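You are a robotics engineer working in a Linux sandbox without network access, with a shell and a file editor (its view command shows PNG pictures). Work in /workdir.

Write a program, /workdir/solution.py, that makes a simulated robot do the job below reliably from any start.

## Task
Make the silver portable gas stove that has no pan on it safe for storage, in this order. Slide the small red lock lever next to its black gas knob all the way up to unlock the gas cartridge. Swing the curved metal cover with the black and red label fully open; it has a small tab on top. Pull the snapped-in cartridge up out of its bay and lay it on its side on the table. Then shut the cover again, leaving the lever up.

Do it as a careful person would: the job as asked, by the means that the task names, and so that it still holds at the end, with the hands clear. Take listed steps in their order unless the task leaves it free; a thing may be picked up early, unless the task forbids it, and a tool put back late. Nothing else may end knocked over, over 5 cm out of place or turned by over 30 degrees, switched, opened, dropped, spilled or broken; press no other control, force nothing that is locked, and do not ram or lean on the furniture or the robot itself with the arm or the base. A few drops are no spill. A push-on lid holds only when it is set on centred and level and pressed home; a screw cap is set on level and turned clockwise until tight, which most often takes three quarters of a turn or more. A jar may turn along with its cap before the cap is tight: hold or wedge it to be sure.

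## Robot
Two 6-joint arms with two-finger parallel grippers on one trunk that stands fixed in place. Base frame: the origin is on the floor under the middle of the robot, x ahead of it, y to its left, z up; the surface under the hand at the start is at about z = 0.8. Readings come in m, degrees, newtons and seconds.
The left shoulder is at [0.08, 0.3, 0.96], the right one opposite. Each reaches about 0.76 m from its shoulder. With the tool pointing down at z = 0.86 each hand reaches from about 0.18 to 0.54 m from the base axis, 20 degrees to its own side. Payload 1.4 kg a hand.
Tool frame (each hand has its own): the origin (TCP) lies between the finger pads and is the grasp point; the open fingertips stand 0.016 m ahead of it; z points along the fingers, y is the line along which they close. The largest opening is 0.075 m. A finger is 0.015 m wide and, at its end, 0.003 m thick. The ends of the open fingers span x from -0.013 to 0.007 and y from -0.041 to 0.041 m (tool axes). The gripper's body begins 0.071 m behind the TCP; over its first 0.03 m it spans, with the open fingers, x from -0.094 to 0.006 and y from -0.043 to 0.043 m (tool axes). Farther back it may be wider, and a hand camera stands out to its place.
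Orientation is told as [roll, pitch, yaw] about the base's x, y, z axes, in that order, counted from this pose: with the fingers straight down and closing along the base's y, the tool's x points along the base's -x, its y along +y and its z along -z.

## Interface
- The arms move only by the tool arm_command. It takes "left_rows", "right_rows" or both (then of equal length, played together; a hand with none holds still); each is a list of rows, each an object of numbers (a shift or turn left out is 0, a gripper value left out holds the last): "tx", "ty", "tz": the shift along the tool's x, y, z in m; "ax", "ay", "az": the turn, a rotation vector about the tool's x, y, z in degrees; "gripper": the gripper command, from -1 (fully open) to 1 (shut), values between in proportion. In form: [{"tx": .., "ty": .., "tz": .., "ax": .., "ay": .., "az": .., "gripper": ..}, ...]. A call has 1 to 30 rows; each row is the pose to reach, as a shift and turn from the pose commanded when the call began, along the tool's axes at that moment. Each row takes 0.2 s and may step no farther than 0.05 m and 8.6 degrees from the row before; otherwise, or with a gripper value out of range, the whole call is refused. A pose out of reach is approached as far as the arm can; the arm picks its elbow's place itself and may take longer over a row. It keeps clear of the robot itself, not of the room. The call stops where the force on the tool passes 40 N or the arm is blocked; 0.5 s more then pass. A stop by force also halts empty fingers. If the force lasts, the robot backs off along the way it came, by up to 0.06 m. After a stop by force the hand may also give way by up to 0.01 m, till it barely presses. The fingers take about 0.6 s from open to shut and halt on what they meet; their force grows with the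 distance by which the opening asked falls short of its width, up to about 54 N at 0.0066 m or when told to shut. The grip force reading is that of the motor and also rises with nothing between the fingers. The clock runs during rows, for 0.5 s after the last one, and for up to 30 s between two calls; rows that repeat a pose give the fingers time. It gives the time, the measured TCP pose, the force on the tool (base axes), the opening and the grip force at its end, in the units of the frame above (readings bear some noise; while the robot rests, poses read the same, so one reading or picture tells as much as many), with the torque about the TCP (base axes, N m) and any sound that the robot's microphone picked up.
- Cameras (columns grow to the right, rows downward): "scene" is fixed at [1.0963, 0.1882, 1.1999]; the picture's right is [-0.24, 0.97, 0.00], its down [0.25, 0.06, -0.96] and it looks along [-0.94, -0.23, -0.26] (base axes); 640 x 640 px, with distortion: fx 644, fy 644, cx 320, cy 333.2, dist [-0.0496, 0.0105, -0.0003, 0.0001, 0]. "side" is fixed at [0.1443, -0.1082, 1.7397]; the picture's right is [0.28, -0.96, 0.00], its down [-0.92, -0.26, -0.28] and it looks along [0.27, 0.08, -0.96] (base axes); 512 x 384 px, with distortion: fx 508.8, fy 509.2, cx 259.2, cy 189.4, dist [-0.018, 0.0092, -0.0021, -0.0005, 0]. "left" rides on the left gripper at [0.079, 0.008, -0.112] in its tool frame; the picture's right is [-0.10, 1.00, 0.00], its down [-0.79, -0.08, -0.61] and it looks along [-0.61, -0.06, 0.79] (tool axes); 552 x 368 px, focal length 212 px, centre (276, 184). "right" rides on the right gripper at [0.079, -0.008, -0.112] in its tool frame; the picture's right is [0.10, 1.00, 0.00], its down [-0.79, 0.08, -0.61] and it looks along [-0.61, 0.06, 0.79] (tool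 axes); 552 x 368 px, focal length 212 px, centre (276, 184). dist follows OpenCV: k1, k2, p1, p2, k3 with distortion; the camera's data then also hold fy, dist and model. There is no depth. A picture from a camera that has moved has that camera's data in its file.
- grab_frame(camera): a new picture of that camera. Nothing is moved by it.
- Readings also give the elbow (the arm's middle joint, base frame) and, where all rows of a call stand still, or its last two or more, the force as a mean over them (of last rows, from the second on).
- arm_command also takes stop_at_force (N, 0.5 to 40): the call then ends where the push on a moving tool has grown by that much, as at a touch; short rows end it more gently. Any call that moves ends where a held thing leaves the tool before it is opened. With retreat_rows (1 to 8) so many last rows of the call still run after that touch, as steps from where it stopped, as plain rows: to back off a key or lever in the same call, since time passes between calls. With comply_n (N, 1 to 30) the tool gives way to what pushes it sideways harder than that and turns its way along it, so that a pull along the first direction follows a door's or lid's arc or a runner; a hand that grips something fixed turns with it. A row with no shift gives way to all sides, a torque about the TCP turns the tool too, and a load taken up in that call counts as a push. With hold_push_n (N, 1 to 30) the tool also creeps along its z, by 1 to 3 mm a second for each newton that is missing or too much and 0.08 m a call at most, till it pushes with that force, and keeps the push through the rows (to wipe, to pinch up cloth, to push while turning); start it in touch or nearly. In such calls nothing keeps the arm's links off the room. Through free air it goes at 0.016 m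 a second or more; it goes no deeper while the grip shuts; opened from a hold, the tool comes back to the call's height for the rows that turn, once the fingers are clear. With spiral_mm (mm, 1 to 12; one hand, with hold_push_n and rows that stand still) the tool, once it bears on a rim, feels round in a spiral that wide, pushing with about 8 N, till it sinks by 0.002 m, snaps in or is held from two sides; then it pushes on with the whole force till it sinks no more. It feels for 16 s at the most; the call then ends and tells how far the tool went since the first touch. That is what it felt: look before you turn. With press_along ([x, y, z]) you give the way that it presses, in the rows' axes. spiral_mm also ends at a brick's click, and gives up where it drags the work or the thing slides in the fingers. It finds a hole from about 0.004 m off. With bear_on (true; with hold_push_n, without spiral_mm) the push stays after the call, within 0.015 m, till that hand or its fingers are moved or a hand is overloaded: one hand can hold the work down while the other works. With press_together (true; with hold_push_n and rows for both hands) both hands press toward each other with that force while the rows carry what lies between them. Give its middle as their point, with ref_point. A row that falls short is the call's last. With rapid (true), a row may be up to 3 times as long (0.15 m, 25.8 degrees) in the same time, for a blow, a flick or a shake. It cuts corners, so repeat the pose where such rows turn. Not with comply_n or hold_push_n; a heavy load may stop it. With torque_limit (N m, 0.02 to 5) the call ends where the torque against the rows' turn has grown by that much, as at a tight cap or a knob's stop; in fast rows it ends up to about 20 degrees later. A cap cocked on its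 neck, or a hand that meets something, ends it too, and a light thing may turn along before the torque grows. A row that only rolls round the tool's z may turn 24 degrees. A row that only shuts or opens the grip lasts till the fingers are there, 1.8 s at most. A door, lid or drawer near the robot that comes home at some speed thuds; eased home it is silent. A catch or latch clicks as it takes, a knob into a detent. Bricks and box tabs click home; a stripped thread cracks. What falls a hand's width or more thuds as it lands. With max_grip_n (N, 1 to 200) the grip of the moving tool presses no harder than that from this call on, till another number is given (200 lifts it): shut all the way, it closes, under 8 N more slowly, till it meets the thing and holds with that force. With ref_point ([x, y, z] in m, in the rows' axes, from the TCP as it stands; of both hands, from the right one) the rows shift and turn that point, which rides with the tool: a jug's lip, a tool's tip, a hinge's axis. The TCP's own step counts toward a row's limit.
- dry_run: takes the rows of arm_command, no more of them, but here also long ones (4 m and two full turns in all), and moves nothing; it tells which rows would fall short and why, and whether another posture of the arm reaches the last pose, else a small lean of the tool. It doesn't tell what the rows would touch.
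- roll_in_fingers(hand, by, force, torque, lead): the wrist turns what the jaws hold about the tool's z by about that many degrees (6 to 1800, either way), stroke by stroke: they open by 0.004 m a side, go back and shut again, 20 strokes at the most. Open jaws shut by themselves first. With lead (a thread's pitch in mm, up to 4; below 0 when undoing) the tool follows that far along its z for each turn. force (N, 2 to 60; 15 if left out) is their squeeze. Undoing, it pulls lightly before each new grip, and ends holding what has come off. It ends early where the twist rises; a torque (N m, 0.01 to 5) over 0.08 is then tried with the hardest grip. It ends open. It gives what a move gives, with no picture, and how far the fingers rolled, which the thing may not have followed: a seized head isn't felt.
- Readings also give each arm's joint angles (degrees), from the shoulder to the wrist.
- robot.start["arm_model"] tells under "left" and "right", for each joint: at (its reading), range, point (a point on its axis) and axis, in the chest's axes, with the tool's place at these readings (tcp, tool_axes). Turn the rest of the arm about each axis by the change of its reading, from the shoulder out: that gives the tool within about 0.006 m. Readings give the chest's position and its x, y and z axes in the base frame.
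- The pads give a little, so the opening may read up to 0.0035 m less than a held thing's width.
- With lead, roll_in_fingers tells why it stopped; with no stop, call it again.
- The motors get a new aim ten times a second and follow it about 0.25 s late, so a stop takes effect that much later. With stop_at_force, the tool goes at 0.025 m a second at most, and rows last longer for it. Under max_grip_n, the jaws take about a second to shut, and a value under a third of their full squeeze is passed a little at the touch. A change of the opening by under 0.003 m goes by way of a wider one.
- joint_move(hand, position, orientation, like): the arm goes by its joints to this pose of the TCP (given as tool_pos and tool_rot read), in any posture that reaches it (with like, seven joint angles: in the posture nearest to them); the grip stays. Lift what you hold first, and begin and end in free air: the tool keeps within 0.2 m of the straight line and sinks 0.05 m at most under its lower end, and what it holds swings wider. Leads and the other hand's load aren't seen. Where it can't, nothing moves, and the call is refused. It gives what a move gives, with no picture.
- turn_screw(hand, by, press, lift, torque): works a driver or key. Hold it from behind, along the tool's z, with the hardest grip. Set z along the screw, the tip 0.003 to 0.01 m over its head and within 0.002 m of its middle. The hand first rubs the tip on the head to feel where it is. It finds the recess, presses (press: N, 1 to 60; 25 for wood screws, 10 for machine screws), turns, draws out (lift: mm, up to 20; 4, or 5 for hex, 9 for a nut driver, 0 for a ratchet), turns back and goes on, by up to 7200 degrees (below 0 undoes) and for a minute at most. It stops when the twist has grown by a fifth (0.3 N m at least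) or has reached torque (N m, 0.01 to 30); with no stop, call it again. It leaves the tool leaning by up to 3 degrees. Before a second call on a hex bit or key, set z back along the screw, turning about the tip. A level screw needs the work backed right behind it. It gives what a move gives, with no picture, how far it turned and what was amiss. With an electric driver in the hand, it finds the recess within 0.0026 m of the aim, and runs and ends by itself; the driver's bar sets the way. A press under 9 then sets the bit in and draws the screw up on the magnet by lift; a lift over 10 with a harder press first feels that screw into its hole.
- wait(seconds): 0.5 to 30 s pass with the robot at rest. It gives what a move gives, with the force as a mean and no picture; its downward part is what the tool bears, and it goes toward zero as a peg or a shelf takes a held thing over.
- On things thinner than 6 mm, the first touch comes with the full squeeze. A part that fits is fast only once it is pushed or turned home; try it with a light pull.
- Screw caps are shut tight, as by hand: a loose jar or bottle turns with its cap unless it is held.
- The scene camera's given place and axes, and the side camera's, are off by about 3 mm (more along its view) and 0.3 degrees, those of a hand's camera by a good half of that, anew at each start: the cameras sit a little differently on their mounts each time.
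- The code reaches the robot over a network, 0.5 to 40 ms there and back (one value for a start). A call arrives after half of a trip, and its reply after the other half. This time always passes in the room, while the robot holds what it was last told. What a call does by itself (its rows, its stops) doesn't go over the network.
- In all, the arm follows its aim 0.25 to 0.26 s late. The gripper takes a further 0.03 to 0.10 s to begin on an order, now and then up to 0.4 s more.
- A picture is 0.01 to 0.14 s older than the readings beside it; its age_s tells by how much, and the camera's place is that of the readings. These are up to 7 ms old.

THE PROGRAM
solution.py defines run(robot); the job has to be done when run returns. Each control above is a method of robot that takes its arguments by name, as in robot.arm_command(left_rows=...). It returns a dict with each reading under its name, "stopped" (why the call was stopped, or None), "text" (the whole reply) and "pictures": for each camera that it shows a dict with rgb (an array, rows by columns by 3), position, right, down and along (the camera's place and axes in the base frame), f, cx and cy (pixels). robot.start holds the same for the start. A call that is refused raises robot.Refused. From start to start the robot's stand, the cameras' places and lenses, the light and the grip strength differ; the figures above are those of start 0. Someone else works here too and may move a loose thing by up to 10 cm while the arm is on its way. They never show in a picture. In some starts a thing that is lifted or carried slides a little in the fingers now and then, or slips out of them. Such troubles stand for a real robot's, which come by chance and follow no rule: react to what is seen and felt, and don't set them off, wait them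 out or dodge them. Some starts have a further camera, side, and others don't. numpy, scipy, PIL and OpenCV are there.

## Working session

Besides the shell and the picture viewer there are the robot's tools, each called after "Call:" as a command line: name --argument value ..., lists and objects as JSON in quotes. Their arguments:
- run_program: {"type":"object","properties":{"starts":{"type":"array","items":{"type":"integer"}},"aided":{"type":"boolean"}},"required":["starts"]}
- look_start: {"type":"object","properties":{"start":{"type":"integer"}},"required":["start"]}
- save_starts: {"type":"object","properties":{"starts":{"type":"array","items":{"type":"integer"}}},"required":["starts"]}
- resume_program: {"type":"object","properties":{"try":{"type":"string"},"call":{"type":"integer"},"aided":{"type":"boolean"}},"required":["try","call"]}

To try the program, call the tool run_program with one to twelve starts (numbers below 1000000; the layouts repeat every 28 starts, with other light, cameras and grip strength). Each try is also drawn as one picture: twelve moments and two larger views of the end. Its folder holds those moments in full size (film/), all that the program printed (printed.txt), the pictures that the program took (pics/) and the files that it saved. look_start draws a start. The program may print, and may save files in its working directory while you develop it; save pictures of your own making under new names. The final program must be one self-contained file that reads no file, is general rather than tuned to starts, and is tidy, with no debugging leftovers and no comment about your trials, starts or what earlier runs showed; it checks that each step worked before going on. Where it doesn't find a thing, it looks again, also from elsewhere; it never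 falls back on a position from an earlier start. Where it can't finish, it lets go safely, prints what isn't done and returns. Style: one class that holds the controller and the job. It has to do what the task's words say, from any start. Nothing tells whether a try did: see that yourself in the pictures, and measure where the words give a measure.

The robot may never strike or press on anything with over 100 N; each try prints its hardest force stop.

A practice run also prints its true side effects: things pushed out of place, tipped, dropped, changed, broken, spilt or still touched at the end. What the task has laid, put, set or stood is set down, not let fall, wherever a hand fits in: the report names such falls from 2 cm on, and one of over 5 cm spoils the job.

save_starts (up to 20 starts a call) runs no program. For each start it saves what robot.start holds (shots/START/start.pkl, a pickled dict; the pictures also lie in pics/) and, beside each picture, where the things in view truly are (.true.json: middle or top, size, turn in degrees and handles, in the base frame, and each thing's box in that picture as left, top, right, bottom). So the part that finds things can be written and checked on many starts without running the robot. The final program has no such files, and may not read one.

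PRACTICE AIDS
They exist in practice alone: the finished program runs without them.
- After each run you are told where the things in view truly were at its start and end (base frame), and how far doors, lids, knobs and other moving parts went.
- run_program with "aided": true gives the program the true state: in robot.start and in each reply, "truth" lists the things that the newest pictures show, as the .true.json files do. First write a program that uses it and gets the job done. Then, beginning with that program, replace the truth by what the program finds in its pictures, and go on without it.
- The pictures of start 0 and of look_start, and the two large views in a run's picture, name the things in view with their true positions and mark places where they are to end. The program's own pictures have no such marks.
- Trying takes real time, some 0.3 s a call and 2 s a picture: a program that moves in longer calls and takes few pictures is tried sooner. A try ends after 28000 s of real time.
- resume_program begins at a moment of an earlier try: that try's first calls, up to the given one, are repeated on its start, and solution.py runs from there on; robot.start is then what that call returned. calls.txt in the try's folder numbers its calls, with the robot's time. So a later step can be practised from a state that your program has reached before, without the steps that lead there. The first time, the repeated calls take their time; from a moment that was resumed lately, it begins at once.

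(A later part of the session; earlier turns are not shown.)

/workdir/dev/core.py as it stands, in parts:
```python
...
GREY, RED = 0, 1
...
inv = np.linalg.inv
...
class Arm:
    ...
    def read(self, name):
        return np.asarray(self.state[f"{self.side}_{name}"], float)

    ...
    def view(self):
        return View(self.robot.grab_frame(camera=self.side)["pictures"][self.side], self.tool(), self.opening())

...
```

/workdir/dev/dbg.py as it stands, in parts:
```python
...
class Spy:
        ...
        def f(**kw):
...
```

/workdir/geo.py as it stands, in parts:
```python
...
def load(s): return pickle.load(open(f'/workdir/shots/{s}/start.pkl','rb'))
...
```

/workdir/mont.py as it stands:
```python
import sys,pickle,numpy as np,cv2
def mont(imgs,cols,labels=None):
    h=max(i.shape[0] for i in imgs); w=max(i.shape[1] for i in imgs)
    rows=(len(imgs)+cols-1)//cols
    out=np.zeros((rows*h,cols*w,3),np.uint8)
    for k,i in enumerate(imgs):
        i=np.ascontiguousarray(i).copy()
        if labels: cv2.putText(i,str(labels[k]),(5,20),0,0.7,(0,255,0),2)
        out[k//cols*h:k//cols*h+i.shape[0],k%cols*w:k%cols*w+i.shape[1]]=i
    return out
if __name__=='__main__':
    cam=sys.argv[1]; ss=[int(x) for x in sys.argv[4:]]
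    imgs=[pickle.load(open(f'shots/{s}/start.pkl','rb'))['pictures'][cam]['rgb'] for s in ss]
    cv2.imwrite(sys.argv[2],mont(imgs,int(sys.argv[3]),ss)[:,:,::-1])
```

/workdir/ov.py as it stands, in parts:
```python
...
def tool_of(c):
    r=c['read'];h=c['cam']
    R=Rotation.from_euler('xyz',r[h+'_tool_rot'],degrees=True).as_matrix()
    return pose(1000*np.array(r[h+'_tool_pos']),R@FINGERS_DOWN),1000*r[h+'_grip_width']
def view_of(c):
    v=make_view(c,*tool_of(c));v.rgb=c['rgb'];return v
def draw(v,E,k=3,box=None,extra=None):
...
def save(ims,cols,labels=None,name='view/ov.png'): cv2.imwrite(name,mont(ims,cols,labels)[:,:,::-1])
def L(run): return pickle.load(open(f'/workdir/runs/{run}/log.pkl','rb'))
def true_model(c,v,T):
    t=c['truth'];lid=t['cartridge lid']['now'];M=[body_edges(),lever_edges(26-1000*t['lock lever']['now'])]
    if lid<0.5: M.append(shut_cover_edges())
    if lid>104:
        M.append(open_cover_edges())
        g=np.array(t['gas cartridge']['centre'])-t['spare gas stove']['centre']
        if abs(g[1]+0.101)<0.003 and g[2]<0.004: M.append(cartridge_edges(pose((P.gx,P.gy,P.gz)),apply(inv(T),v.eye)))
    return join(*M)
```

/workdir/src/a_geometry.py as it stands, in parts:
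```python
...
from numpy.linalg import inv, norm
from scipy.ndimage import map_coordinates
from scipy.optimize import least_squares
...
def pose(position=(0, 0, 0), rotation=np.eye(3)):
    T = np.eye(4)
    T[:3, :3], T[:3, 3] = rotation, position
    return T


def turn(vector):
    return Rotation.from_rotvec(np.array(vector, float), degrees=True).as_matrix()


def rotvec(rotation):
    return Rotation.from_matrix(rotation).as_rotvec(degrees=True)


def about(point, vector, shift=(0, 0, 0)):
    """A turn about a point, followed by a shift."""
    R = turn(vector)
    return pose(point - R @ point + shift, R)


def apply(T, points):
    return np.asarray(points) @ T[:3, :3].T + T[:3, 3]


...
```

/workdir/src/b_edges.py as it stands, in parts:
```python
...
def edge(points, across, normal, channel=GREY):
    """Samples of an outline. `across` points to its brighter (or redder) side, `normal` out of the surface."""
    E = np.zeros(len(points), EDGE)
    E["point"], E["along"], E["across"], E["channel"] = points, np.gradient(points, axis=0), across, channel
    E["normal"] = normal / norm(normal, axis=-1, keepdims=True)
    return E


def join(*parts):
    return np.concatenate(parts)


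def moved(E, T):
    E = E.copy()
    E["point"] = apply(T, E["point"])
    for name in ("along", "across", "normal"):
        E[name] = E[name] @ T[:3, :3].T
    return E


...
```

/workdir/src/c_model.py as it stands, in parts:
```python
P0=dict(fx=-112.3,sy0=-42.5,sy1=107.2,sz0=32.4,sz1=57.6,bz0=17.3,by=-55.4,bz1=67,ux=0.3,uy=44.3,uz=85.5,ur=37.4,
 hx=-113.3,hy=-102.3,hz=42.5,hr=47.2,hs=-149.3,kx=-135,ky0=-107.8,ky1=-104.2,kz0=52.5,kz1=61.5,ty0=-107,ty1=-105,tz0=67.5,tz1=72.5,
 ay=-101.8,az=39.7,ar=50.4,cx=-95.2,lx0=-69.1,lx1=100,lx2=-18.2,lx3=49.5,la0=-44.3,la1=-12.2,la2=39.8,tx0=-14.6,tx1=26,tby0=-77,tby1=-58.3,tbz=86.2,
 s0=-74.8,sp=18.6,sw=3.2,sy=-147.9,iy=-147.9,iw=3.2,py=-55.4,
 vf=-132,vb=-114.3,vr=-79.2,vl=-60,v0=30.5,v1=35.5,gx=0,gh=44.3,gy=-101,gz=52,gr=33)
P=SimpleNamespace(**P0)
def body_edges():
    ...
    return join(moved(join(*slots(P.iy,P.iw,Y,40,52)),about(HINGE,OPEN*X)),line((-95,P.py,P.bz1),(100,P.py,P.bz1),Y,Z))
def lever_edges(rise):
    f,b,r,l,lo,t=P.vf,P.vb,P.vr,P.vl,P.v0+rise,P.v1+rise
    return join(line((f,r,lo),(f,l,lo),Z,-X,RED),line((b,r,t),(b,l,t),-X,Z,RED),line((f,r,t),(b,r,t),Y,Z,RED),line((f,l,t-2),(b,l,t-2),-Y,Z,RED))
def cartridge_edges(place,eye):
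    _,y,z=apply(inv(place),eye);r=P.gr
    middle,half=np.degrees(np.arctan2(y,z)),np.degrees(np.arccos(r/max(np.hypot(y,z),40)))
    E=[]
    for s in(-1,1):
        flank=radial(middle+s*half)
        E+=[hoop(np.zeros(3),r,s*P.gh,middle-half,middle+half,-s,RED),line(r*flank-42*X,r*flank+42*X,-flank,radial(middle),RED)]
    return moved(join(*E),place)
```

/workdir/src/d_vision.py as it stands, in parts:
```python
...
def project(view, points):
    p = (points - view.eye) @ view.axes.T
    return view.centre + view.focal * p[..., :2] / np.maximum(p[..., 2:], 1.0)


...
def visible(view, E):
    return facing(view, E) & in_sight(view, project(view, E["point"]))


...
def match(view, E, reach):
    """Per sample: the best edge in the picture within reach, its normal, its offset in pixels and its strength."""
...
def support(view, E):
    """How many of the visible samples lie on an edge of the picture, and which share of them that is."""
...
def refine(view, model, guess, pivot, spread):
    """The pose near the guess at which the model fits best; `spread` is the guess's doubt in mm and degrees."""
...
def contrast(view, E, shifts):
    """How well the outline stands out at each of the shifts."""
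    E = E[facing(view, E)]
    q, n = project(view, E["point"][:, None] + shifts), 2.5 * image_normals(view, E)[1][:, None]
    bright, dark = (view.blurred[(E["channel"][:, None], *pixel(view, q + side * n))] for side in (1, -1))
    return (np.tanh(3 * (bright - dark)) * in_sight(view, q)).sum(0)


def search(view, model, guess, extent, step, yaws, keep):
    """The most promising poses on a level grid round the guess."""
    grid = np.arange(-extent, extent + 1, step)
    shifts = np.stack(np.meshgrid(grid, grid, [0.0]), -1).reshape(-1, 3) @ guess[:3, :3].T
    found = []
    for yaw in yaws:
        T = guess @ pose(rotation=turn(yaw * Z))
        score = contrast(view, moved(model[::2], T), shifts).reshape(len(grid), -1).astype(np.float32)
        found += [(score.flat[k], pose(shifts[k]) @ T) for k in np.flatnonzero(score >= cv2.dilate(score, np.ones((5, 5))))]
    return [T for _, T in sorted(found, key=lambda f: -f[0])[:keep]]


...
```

Call:
run_program --starts '[4,5,6,7]' --aided true

```text
start 4: the program ran to its end; ended at 25 s after 29 calls; force stops 0; side effects: none; picture: runs/012_start4/film.png
truly, at the start (base frame, m): spare gas stove lock lever middle [0.376, -0.067, 0.832], slid to 0.026 (shut 0.0, open 0.026); spare gas stove cartridge lid middle [0.506, -0.11, 0.873], turned to -0.0 degrees (shut 0.0, open 105.0); spare gas stove middle [0.5, 0.002, 0.849], turned -90.0 degrees; spare gas stove gas knob middle [0.377, -0.104, 0.847], turned to -0.0 degrees (shut 0.0, open -150.0); gas cartridge middle [0.51, -0.099, 0.852], turned -90.0 degrees; tea towel middle [0.75, 0.468, 0.803], its own corners [[0.934, 0.385, 0.801], [0.932, 0.389, 0.803], [0.926, 0.387, 0.804], [0.921, 0.386, 0.806]], 27% lying open; steel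 bowl middle [0.64, -0.645, 0.83], turned 90.0 degrees
truly, at the end (base frame, m): spare gas stove lock lever middle [0.376, -0.067, 0.832], slid to 0.026 (shut 0.0, open 0.026); spare gas stove cartridge lid middle [0.506, -0.11, 0.873], turned to -0.0 degrees (shut 0.0, open 105.0); spare gas stove middle [0.5, 0.002, 0.849], turned -90.0 degrees; spare gas stove gas knob middle [0.377, -0.104, 0.847], turned to -0.0 degrees (shut 0.0, open -150.0); gas cartridge middle [0.51, -0.099, 0.852], turned -90.0 degrees; tea towel middle [0.75, 0.468, 0.803], its own corners [[0.934, 0.385, 0.801], [0.932, 0.389, 0.803], [0.926, 0.387, 0.804], [0.921, 0.386, 0.806]], 27% lying open
truly, parts that move: spare gas stove lock lever slides from 0 (shut) to 26 (open) mm: 26 at the start, 26 to 26 on the way, 26 at the end; spare gas stove cartridge lid turns from 0 (shut) to 105 (open) degrees: -0 at the start, -0 to -0 on the way, -0 at the end; spare gas stove gas knob turns from 0 (shut) to -150 (open) degrees: -0 at the start, -0 to -0 on the way, -0 at the end

start 5: the program ran to its end; ended at 26 s after 29 calls; force stops 0; side effects: none; picture: runs/012_start5/film.png
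truly, at the start (base frame, m): spare gas stove lock lever middle [0.476, -0.017, 0.832], slid to 0.026 (shut 0.0, open 0.026); spare gas stove cartridge lid middle [0.606, -0.06, 0.873], turned to -0.0 degrees (shut 0.0, open 105.0); spare gas stove middle [0.6, 0.052, 0.849], turned -90.0 degrees; spare gas stove gas knob middle [0.477, -0.054, 0.847], turned to -0.0 degrees (shut 0.0, open -150.0); gas cartridge middle [0.61, -0.049, 0.852], turned -90.0 degrees
truly, at the end (base frame, m): spare gas stove lock lever middle [0.476, -0.017, 0.832], slid to 0.026 (shut 0.0, open 0.026); spare gas stove cartridge lid middle [0.606, -0.06, 0.873], turned to -0.0 degrees (shut 0.0, open 105.0); spare gas stove middle [0.6, 0.052, 0.849], turned -90.0 degrees; spare gas stove gas knob middle [0.477, -0.054, 0.847], turned to -0.0 degrees (shut 0.0, open -150.0); gas cartridge middle [0.61, -0.049, 0.852], turned -90.0 degrees
truly, parts that move: spare gas stove lock lever slides from 0 (shut) to 26 (open) mm: 26 at the start, 26 to 26 on the way, 26 at the end; spare gas stove cartridge lid turns from 0 (shut) to 105 (open) degrees: -0 at the start, -0 to -0 on the way, -0 at the end; spare gas stove gas knob turns from 0 (shut) to -150 (open) degrees: -0 at the start, -0 to -0 on the way, -0 at the end

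start 6: the program ran to its end; ended at 26 s after 29 calls; force stops 0; side effects: none; picture: runs/012_start6/film.png
truly, at the start (base frame, m): spare gas stove lock lever middle [0.376, -0.017, 0.832], slid to 0.026 (shut 0.0, open 0.026); spare gas stove cartridge lid middle [0.506, -0.06, 0.873], turned to -0.0 degrees (shut 0.0, open 105.0); spare gas stove middle [0.5, 0.052, 0.849], turned -90.0 degrees; spare gas stove gas knob middle [0.377, -0.054, 0.847], turned to -0.0 degrees (shut 0.0, open -150.0); gas cartridge middle [0.51, -0.049, 0.852], turned -90.0 degrees; steel bowl middle [0.64, -0.595, 0.83], turned 90.0 degrees; tea towel middle [0.75, 0.518, 0.803], its own corners [[0.934, 0.435, 0.801], [0.932, 0.439, 0.803], [0.926, 0.437, 0.804], [0.921, 0.436, 0.806]], 27% lying open
truly, at the end (base frame, m): spare gas stove lock lever middle [0.376, -0.017, 0.832], slid to 0.026 (shut 0.0, open 0.026); spare gas stove cartridge lid middle [0.506, -0.06, 0.873], turned to -0.0 degrees (shut 0.0, open 105.0); spare gas stove middle [0.5, 0.052, 0.849], turned -90.0 degrees; spare gas stove gas knob middle [0.377, -0.054, 0.847], turned to -0.0 degrees (shut 0.0, open -150.0); gas cartridge middle [0.51, -0.049, 0.852], turned -90.0 degrees; tea towel middle [0.75, 0.518, 0.803], its own corners [[0.934, 0.435, 0.801], [0.932, 0.439, 0.803], [0.926, 0.437, 0.804], [0.921, 0.436, 0.806]], 27% lying open
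truly, parts that move: spare gas stove lock lever slides from 0 (shut) to 26 (open) mm: 26 at the start, 26 to 26 on the way, 26 at the end; spare gas stove cartridge lid turns from 0 (shut) to 105 (open) degrees: -0 at the start, -0 to -0 on the way, -0 at the end; spare gas stove gas knob turns from 0 (shut) to -150 (open) degrees: -0 at the start, -0 to -0 on the way, -0 at the end

start 7: the program ran to its end; ended at 25 s after 29 calls; force stops 0; side effects: none; picture: runs/012_start7/film.png
truly, at the start (base frame, m): spare gas stove lock lever middle [0.426, -0.017, 0.832], slid to 0.026 (shut 0.0, open 0.026); spare gas stove cartridge lid middle [0.556, -0.06, 0.873], turned to -0.0 degrees (shut 0.0, open 105.0); spare gas stove middle [0.55, 0.052, 0.849], turned -90.0 degrees; spare gas stove gas knob middle [0.427, -0.054, 0.847], turned to -0.0 degrees (shut 0.0, open -150.0); gas cartridge middle [0.56, -0.049, 0.852], turned -90.0 degrees; steel bowl middle [0.69, -0.595, 0.83], turned 90.0 degrees
truly, at the end (base frame, m): spare gas stove lock lever middle [0.426, -0.017, 0.832], slid to 0.026 (shut 0.0, open 0.026); spare gas stove cartridge lid middle [0.556, -0.06, 0.873], turned to -0.0 degrees (shut 0.0, open 105.0); spare gas stove middle [0.55, 0.052, 0.849], turned -90.0 degrees; spare gas stove gas knob middle [0.427, -0.054, 0.847], turned to -0.0 degrees (shut 0.0, open -150.0); gas cartridge middle [0.56, -0.049, 0.852], turned -90.0 degrees
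truly, parts that move: spare gas stove lock lever slides from 0 (shut) to 26 (open) mm: 26 at the start, 26 to 26 on the way, 26 at the end; spare gas stove cartridge lid turns from 0 (shut) to 105 (open) degrees: -0 at the start, -0 to -0 on the way, -0 at the end; spare gas stove gas knob turns from 0 (shut) to -150 (open) degrees: -0 at the start, -0 to -0 on the way, -0 at the end
```

```bash
cd /workdir && for r in runs/012*; do echo $r; grep -E "find|track|stop|heard" $r/trace.txt | cut -c1-150; grep pic $r/trace.txt | awk '{print $7,$8,$9}' | uniq -c; done
```

```text
runs/012_start4
find 343 378 [507.8   6.3 803.1] [ 1.  -0.7 -1.9]
track 360 373 [-1.1  2.1 -1.3] [-150.9 -127.6  212.8] [ 1.3 -0.7 -1.9]
track 364 396 [-3.5  3.3 -2.2] [-143.5 -225.2  168. ] [ 0.9 -0.4 -1.9]
track 307 332 [ 5.3 -4.5  0.6] [-107.5 -106.8  135. ] [ 2.  -0.9 -1.8]
track 219 242 [-1.8  0.1  2.2] [-64.  -99.7 152.8] [ 2.1 -0.6 -2.1]
track 102 144 [ 3.7 -2.8 -1.1] [-17.8 -83.  140.6] [ 2.6 -1.1 -1.5]
track 240 269 [ 2.   1.6 -0.5] [-127.3  -27.4  125.8] [ 2.5 -0.6 -1.8]
track 165 172 [-3.5  3.8 -3.6] [-153.7 -114.4  106.9] [ 2.8 -1.2 -1.6]
track 225 242 [ 3.5 -3.3  2.6] [-172.7  -74.1  131.9] [ 2.9 -0.5 -1.4]
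     14 cartridge lid=-0.0 spare
runs/012_start5
find 356 360 [609.1  64.2 815.7] [ 1.8 -2.2 -0.9]
track 358 373 [-1.2  1.8  1.6] [-154.9 -128.5  219.2] [ 2.  -2.1 -1.1]
track 362 388 [-0.5  4.9 -5. ] [-140.2 -225.   161.4] [ 1.2 -2.5 -0.7]
track 312 339 [ 5.4 -6.4  3.1] [-105.8 -106.9  140.9] [ 2.4 -2.3 -0.9]
track 200 221 [-1.9  2.6  2. ] [-61.8 -96.7 156.4] [ 2.7 -2.2 -1. ]
track 51 157 [ -1.4 -12.   -0.9] [-18.7 -90.9 148.1] [ 2.2 -1.7 -1. ]
track 109 271 [-13.9   9.2  -0.6] [-142.9  -19.8  129. ] [ 1.7 -1.6 -0.9]
track 146 152 [10.7  2.1 -1.3] [-140.4 -116.3  105.3] [ 3.3 -0.1 -0.1]
track 235 253 [10.5 -3.9  4.4] [-164.1  -75.7  136.1] [ 3.1 -1.8 -0.7]
     14 cartridge lid=-0.0 spare
runs/012_start6
find 337 386 [495.3  51.1 795.7] [-0.8  0.6  1.5]
track 351 374 [-0.7 -1.7 -0.8] [-151.6 -131.4  212.4] [-0.8  0.5  1.4]
track 354 396 [2.  0.  2.8] [-135.9 -230.8  170.7] [-1.   0.4  1.1]
track 269 328 [-1.9 -1.9 -3.8] [-116.1 -106.   129.8] [-0.9  0.1  1.1]
track 206 257 [-2.6  3.1  2. ] [-64.9 -97.5 154.2] [-0.5  0.   0.7]
track 82 144 [ 2. -1. -4.] [-19.  -83.4 138.9] [-1.2  0.6  1. ]
track 204 267 [-2.9 -1.9 -0.6] [-132.2  -30.4  126.9] [-0.8  0.9  1.1]
track 154 171 [-0.5  0.1  3.7] [-151.9 -115.6  113.2] [-0.9  1.1  0.5]
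track 200 232 [ 2.6 -2.2 -2.4] [-172.6  -73.1  129.4] [-1.2  0.1  0.9]
     14 cartridge lid=-0.0 spare
runs/012_start7
find 362 378 [542.1  36.3 784.4] [-2.3  2.6 -0.3]
track 359 376 [-0.4 -0.4 -1. ] [-152.3 -133.4  220.4] [-2.3  2.4 -0.2]
track 367 399 [-1.  -5.   6.5] [-138.8 -234.3  175.9] [-1.5  3.2 -0.4]
track 299 331 [-3.1  0.6 -6.3] [-114.7 -100.1  131.3] [-2.   2.  -0.5]
track 212 240 [-0.5  0.1  1. ] [-61.3 -98.9 151.7] [-1.5  2.2 -0.7]
track 96 145 [ 1.8 -1.9 -7.3] [-18.4 -83.3 136.8] [-1.8  2.  -0.4]
track 219 269 [-2.8  2.8  0.9] [-133.1  -23.7  124.4] [-2.2  1.5 -0.7]
track 111 164 [9.6 4.2 3.7] [-140.1 -113.2  113.4] [-2.   1.  -1.2]
track 205 224 [-10.4  -3.3  -0.1] [-184.9  -75.7  130.5] [-2.3  0.8 -0.6]
     14 cartridge lid=-0.0 spare
```

```bash
cd /workdir && python3 - <<'EOF'
s=open('src/d_vision.py').read()
i=s.index('def search(');
s=s[:i]+'''def search(view, model, guess, span, heights, yaws, keep):
    """The most promising poses on a grid round the guess."""
    shifts = np.stack(np.meshgrid(span, span, heights), -1) @ guess[:3, :3].T
    found = []
    for yaw in yaws:
        T = guess @ pose(rotation=turn(yaw * Z))
        score = contrast(view, moved(model[::2], T), shifts.reshape(-1, 3)).reshape(shifts.shape[:3])
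        peaks = score >= maximum_filter(score, (5, 5, 1))
        found += [(value, shift, T) for value, shift in zip(score[peaks], shifts[peaks])]
    return [pose(shift) @ T for _, shift, T in sorted(found, key=lambda f: -f[0])[:keep]]


def best_fit(view, model, guesses, spread):
    """Refines each guess; gives the best pose with its count and share of supported samples."""
    fits = [refine(view, model, T, view.tcp, spread) for T in guesses]
    return max(((T, *support(view, moved(model, T))) for T in fits), key=lambda f: f[1])


def track(view, model, guess):
    """Fits a model that should lie within a finger's width of the guess."""
    for span in (np.arange(-18, 19, 2), np.arange(-6, 7, 2)):
        fit = best_fit(view, model, [guess] + search(view, model, guess, span, span[::2], (-1.5, 0, 1.5), 10), (5, 1.5))
        guess = fit[0]
    return fit


'''
open('src/d_vision.py','w').write(s)
s=open('src/a_geometry.py').read().replace('import map_coordinates','import map_coordinates, maximum_filter');open('src/a_geometry.py','w').write(s)
s=open('src/c_model.py').read()
i=s.index('def lever_edges');j=s.index('def cartridge_edges')
s=s[:i]+'''def lever_edges(rise,eye):
    low,high=np.array([P.vf,P.vr,P.v0+rise]),np.array([P.vb,P.vl,P.v1+rise])
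    middle,half=(low+high)/2,(high-low)/2
    E=[]
    for axis in range(3):
        u,v,w=np.roll(np.eye(3),-axis,0)
        for a in(-v,v):
            for b in(-w,w):
                c=middle+half*(a+b)
                if ((eye-c)@a>0)!=((eye-c)@b>0):
                    E.append(edge(c+np.linspace(-0.6,0.6,2 if axis==2 else 6)[:,None]*half*u,-(a+b),eye-c,RED))
    return join(*E)
'''+s[j:]
s=s.replace('v0=30.5,v1=35.5','v0=29.5,v1=35.5')
open('src/c_model.py','w').write(s)
s=open('ov.py').read().replace("['now'])]","['now'],apply(inv(T),v.eye))]");open('ov.py','w').write(s)
EOF
cat > ba2.py <<'EOF'
from ov import *
import ov,glob,time
def gather():
    D=[]
    for r in sys.argv[1:]:
      for d in sorted(glob.glob(f'runs/{r}*')):
        l=pickle.load(open(d+'/log.pkl','rb'));T=None
        for i,c in enumerate(l):
            if c['cam']!='right' or 'cartridge lid' not in c['truth']: continue
            lid=c['truth']['cartridge lid']['now']
            if 0.5<lid<104 or c['read']['right_finger_force']>8 and c['read']['right_grip_width']>0.003: continue
            if c['stove'] is None: continue
            v=view_of(c);M=true_model(c,v,c['stove']);T,n,sh=track(v,M,c['stove'])
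            print(d,i,n,round(sh,2),(inv(T)@tool_of(c)[0])[:3,3],(inv(T)@tool_of(c)[0]-inv(c['stove'])@tool_of(c)[0])[:3,3])
            if n>=45 and sh>0.55: D.append([c,v,T,d+f' {i}'])
    return D
D=gather();keys=list(P0);print(len(D))
sig=np.array([0.05 if k in('gy','gz','gr') else 0.5 if k in('fx','ux','uy','sy0','sy1') else 3 for k in keys])
for it,reach in enumerate((4,3,3,2,2,2,2)):
    H=np.diag(sig**-2.);g=np.array([getattr(P,k)-P0[k] for k in keys])/sig**2;tot=cnt=0
    for d in D:
        c,v,T,_=d;M=true_model(c,v,T);T=d[2]=refine(v,M,T,v.tcp,(5,1.5)) ;M=true_model(c,v,T)
        vis=visible(v,moved(M,T));tg,n,off,st=match(v,moved(M[vis],T),reach)
        res=lambda pts,T:((project(v,apply(T,pts))-tg)*n).sum(1)
        e=res(M['point'][vis],T);w=(st>0.04)/(1+(e/(0.3*reach))**2)/0.5**2
        Jp=np.array([(res(M['point'][vis],about(v.tcp,x[3:],x[:3])@T)-e)/1e-3 for x in 1e-3*np.eye(6)])
        if it==0 or True:
            Jk=[]
            for k in keys:
                setattr(P,k,getattr(P,k)+1e-3);M2=true_model(c,v,T);setattr(P,k,getattr(P,k)-1e-3)
                Jk.append((res(M2['point'][vis],T)-e)/1e-3 if len(M2)==len(M) else 0*e)
            Jk=np.array(Jk)
        A=Jp*w@Jp.T+np.diag([1/100]*3+[1/9]*3);B=Jk*w@Jp.T
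        H+=Jk*w@Jk.T-B@np.linalg.solve(A,B.T);g+=Jk@(w*e)-B@np.linalg.solve(A,Jp@(w*e))
        tot+=((abs(e)<1.2)&(st>0.04)).sum();cnt+=len(e)
    dx=-np.linalg.solve(H,g)
    for k,x in zip(keys,dx): setattr(P,k,getattr(P,k)+x)
    print(it,tot/cnt,abs(dx).max(),flush=True)
print(','.join(f'{k}={getattr(P,k):.1f}' for k in keys))
print('moved',{k:round(getattr(P,k)-P0[k],1) for k in keys if abs(getattr(P,k)-P0[k])>0.7})
s=open('src/c_model.py').read();s='P0=dict('+','.join(f'{k}={getattr(P,k):.1f}' for k in keys)+')\n'+s[s.index('P=SimpleNamespace'):];open('src/c_model.py','w').write(s)
EOF
time python3 ba2.py 012 006 009 011 > ba.out; awk '/^runs/{printf "%s %s %s %s | ", substr($1,6,10),$2,$3,$4} !/^runs/{print}' ba.out
```

```text
012_start4 1 420 0.95 | 012_start4 2 418 0.88 | 012_start4 3 350 0.86 | 012_start4 4 253 0.88 | 012_start4 5 108 0.68 | 012_start4 6 276 0.82 | 012_start4 7 212 0.91 | 012_start4 8 279 0.89 | 012_start4 9 178 0.87 | 012_start4 10 104 0.86 | 012_start4 11 107 0.88 | 012_start4 12 138 0.95 | 012_start4 13 134 0.92 | 012_start5 1 422 0.95 | 012_start5 2 417 0.89 | 012_start5 3 360 0.87 | 012_start5 4 223 0.88 | 012_start5 5 146 0.8 | 012_start5 6 251 0.75 | 012_start5 7 197 0.92 | 012_start5 8 288 0.9 | 012_start5 9 155 0.8 | 012_start5 10 109 0.87 | 012_start5 11 106 0.88 | 012_start5 12 137 0.96 | 012_start5 13 131 0.93 | 012_start6 1 408 0.91 | 012_start6 2 405 0.86 | 012_start6 3 317 0.79 | 012_start6 4 232 0.77 | 012_start6 5 107 0.65 | 012_start6 6 255 0.76 | 012_start6 7 195 0.84 | 012_start6 8 250 0.84 | 012_start6 9 164 0.78 | 012_start6 10 115 0.88 | 012_start6 11 95 0.87 | 012_start6 12 115 0.89 | 012_start6 13 130 0.94 | 012_start7 1 421 0.94 | 012_start7 2 420 0.88 | 012_start7 3 343 0.85 | 012_start7 4 240 0.86 | 012_start7 5 105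 0.66 | 012_start7 6 260 0.77 | 012_start7 7 215 0.94 | 012_start7 8 257 0.89 | 012_start7 9 193 0.9 | 012_start7 10 118 0.9 | 012_start7 11 100 0.87 | 012_start7 12 117 0.89 | 012_start7 13 134 0.95 | 006_start1 1 101 0.77 | 006_start1 2 73 0.76 | 006_start1 3 76 0.81 | 006_start1 4 69 0.81 | 006_start1 5 72 0.82 | 006_start1 19 102 0.77 | 006_start1 20 307 0.86 | 009_start1 1 318 0.76 | 009_start1 2 132 0.73 | 009_start1 3 120 0.74 | 009_start1 4 112 0.85 | 009_start1 5 86 0.9 | 009_start1 6 57 0.61 | 009_start1 7 39 0.54 | 011_start1 1 268 0.74 | 011_start1 2 60 0.62 | 011_start1 4 57 0.55 | 011_start1 12 139 0.84 | 011_start1 13 126 0.81 | 011_start1 14 119 0.81 | 011_start1 15 116 0.82 | 011_start1 17 417 0.93 | 72
0 0.8412875890072383 2.4284262120639633
1 0.8867835706720019 1.4363403240162644
2 0.8912774603922492 0.443067782160876
3 0.8951147733961153 0.4712459945578223
4 0.8942630185348632 0.2703502620837221
5 0.8938573782066369 0.14025842179711182
6 0.893502658003544 0.08561568943058998
fx=-112.3,sy0=-42.2,sy1=107.0,sz0=31.4,sz1=56.9,bz0=16.4,by=-54.9,bz1=66.1,ux=0.7,uy=44.5,uz=82.8,ur=38.1,hx=-112.8,hy=-101.3,hz=39.0,hr=48.4,hs=-147.0,kx=-138.1,ky0=-107.6,ky1=-105.0,kz0=53.6,kz1=64.3,ty0=-107.0,ty1=-105.3,tz0=66.7,tz1=71.0,ay=-101.5,az=39.1,ar=50.4,cx=-96.1,lx0=-70.1,lx1=97.6,lx2=-19.0,lx3=46.6,la0=-43.7,la1=-11.7,la2=39.9,tx0=-15.8,tx1=24.7,tby0=-76.2,tby1=-57.5,tbz=85.1,s0=-72.1,sp=18.7,sw=3.5,sy=-145.4,iy=-150.7,iw=3.5,py=-54.8,vf=-132.1,vb=-114.5,vr=-78.7,vl=-60.2,v0=30.2,v1=35.5,gx=-3.0,gh=43.8,gy=-101.0,gz=52.0,gr=33.0
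moved {'sz0': np.float64(-1.0), 'sz1': np.float64(-0.7), 'bz0': np.float64(-0.9), 'bz1': np.float64(-0.9), 'uz': np.float64(-2.7), 'ur': np.float64(0.7), 'hy': np.float64(1.0), 'hz': np.float64(-3.5), 'hr': np.float64(1.2), 'hs': np.float64(2.3), 'kx': np.float64(-3.1), 'ky1': np.float64(-0.8), 'kz0': np.float64(1.1), 'kz1': np.float64(2.8), 'tz0': np.float64(-0.8), 'tz1': np.float64(-1.5), 'cx': np.float64(-0.9), 'lx0': np.float64(-1.0), 'lx1': np.float64(-2.4), 'lx2': np.float64(-0.8), 'lx3': np.float64(-2.9), 'tx0': np.float64(-1.2), 'tx1': np.float64(-1.3), 'tby0': np.float64(0.8), 'tby1': np.float64(0.8), 'tbz': np.float64(-1.1), 's0': np.float64(2.7), 'sy': np.float64(2.5), 'iy': np.float64(-2.8), 'v0': np.float64(0.7), 'gx': np.float64(-3.0)}
real	2m54.827s
user	2m23.210s
sys	0m2.139s
```

```bash
cd /workdir && cat > t.py <<'EOF'
from ov import *
ims=[]
for r,i in (('012_start4',2),('012_start6',5),('012_start7',11),('009_start16',1),('009_start16',3),('011_start16',1)):
    c=L(r)[i];v=view_of(c);M=true_model(c,v,c['stove'])
    T,n,sh=track(v,M,c['stove']);M=true_model(c,v,T);print(n,sh,(inv(T)@tool_of(c)[0])[:3,3],rotvec(T[:3,:3]))
    ims.append(draw(v,moved(M,T),2,(110,0,510,220)))
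save(ims,2)
EOF
python3 t.py
```

```text
434 0.9194915254237288 [-142.8 -223.2  166.6] [ 1.  -0.4 -1.8]
97 0.5950920245398773 [-19.8 -82.8 137.9] [-1.   0.5  0.9]
112 0.9491525423728814 [-166.1  -78.1   46.1] [-1.7  0.5 -1.5]
344 0.8249400479616307 [ -85.2 -101.8  184.1] [ 1.8 -2.7 -1.9]
136 0.8095238095238095 [  13.3 -117.2   94.4] [ 1.6 -3.  -2. ]
290 0.8055555555555556 [-107.7 -198.3  188.4] [ 1.2 -2.5 -3. ]
```

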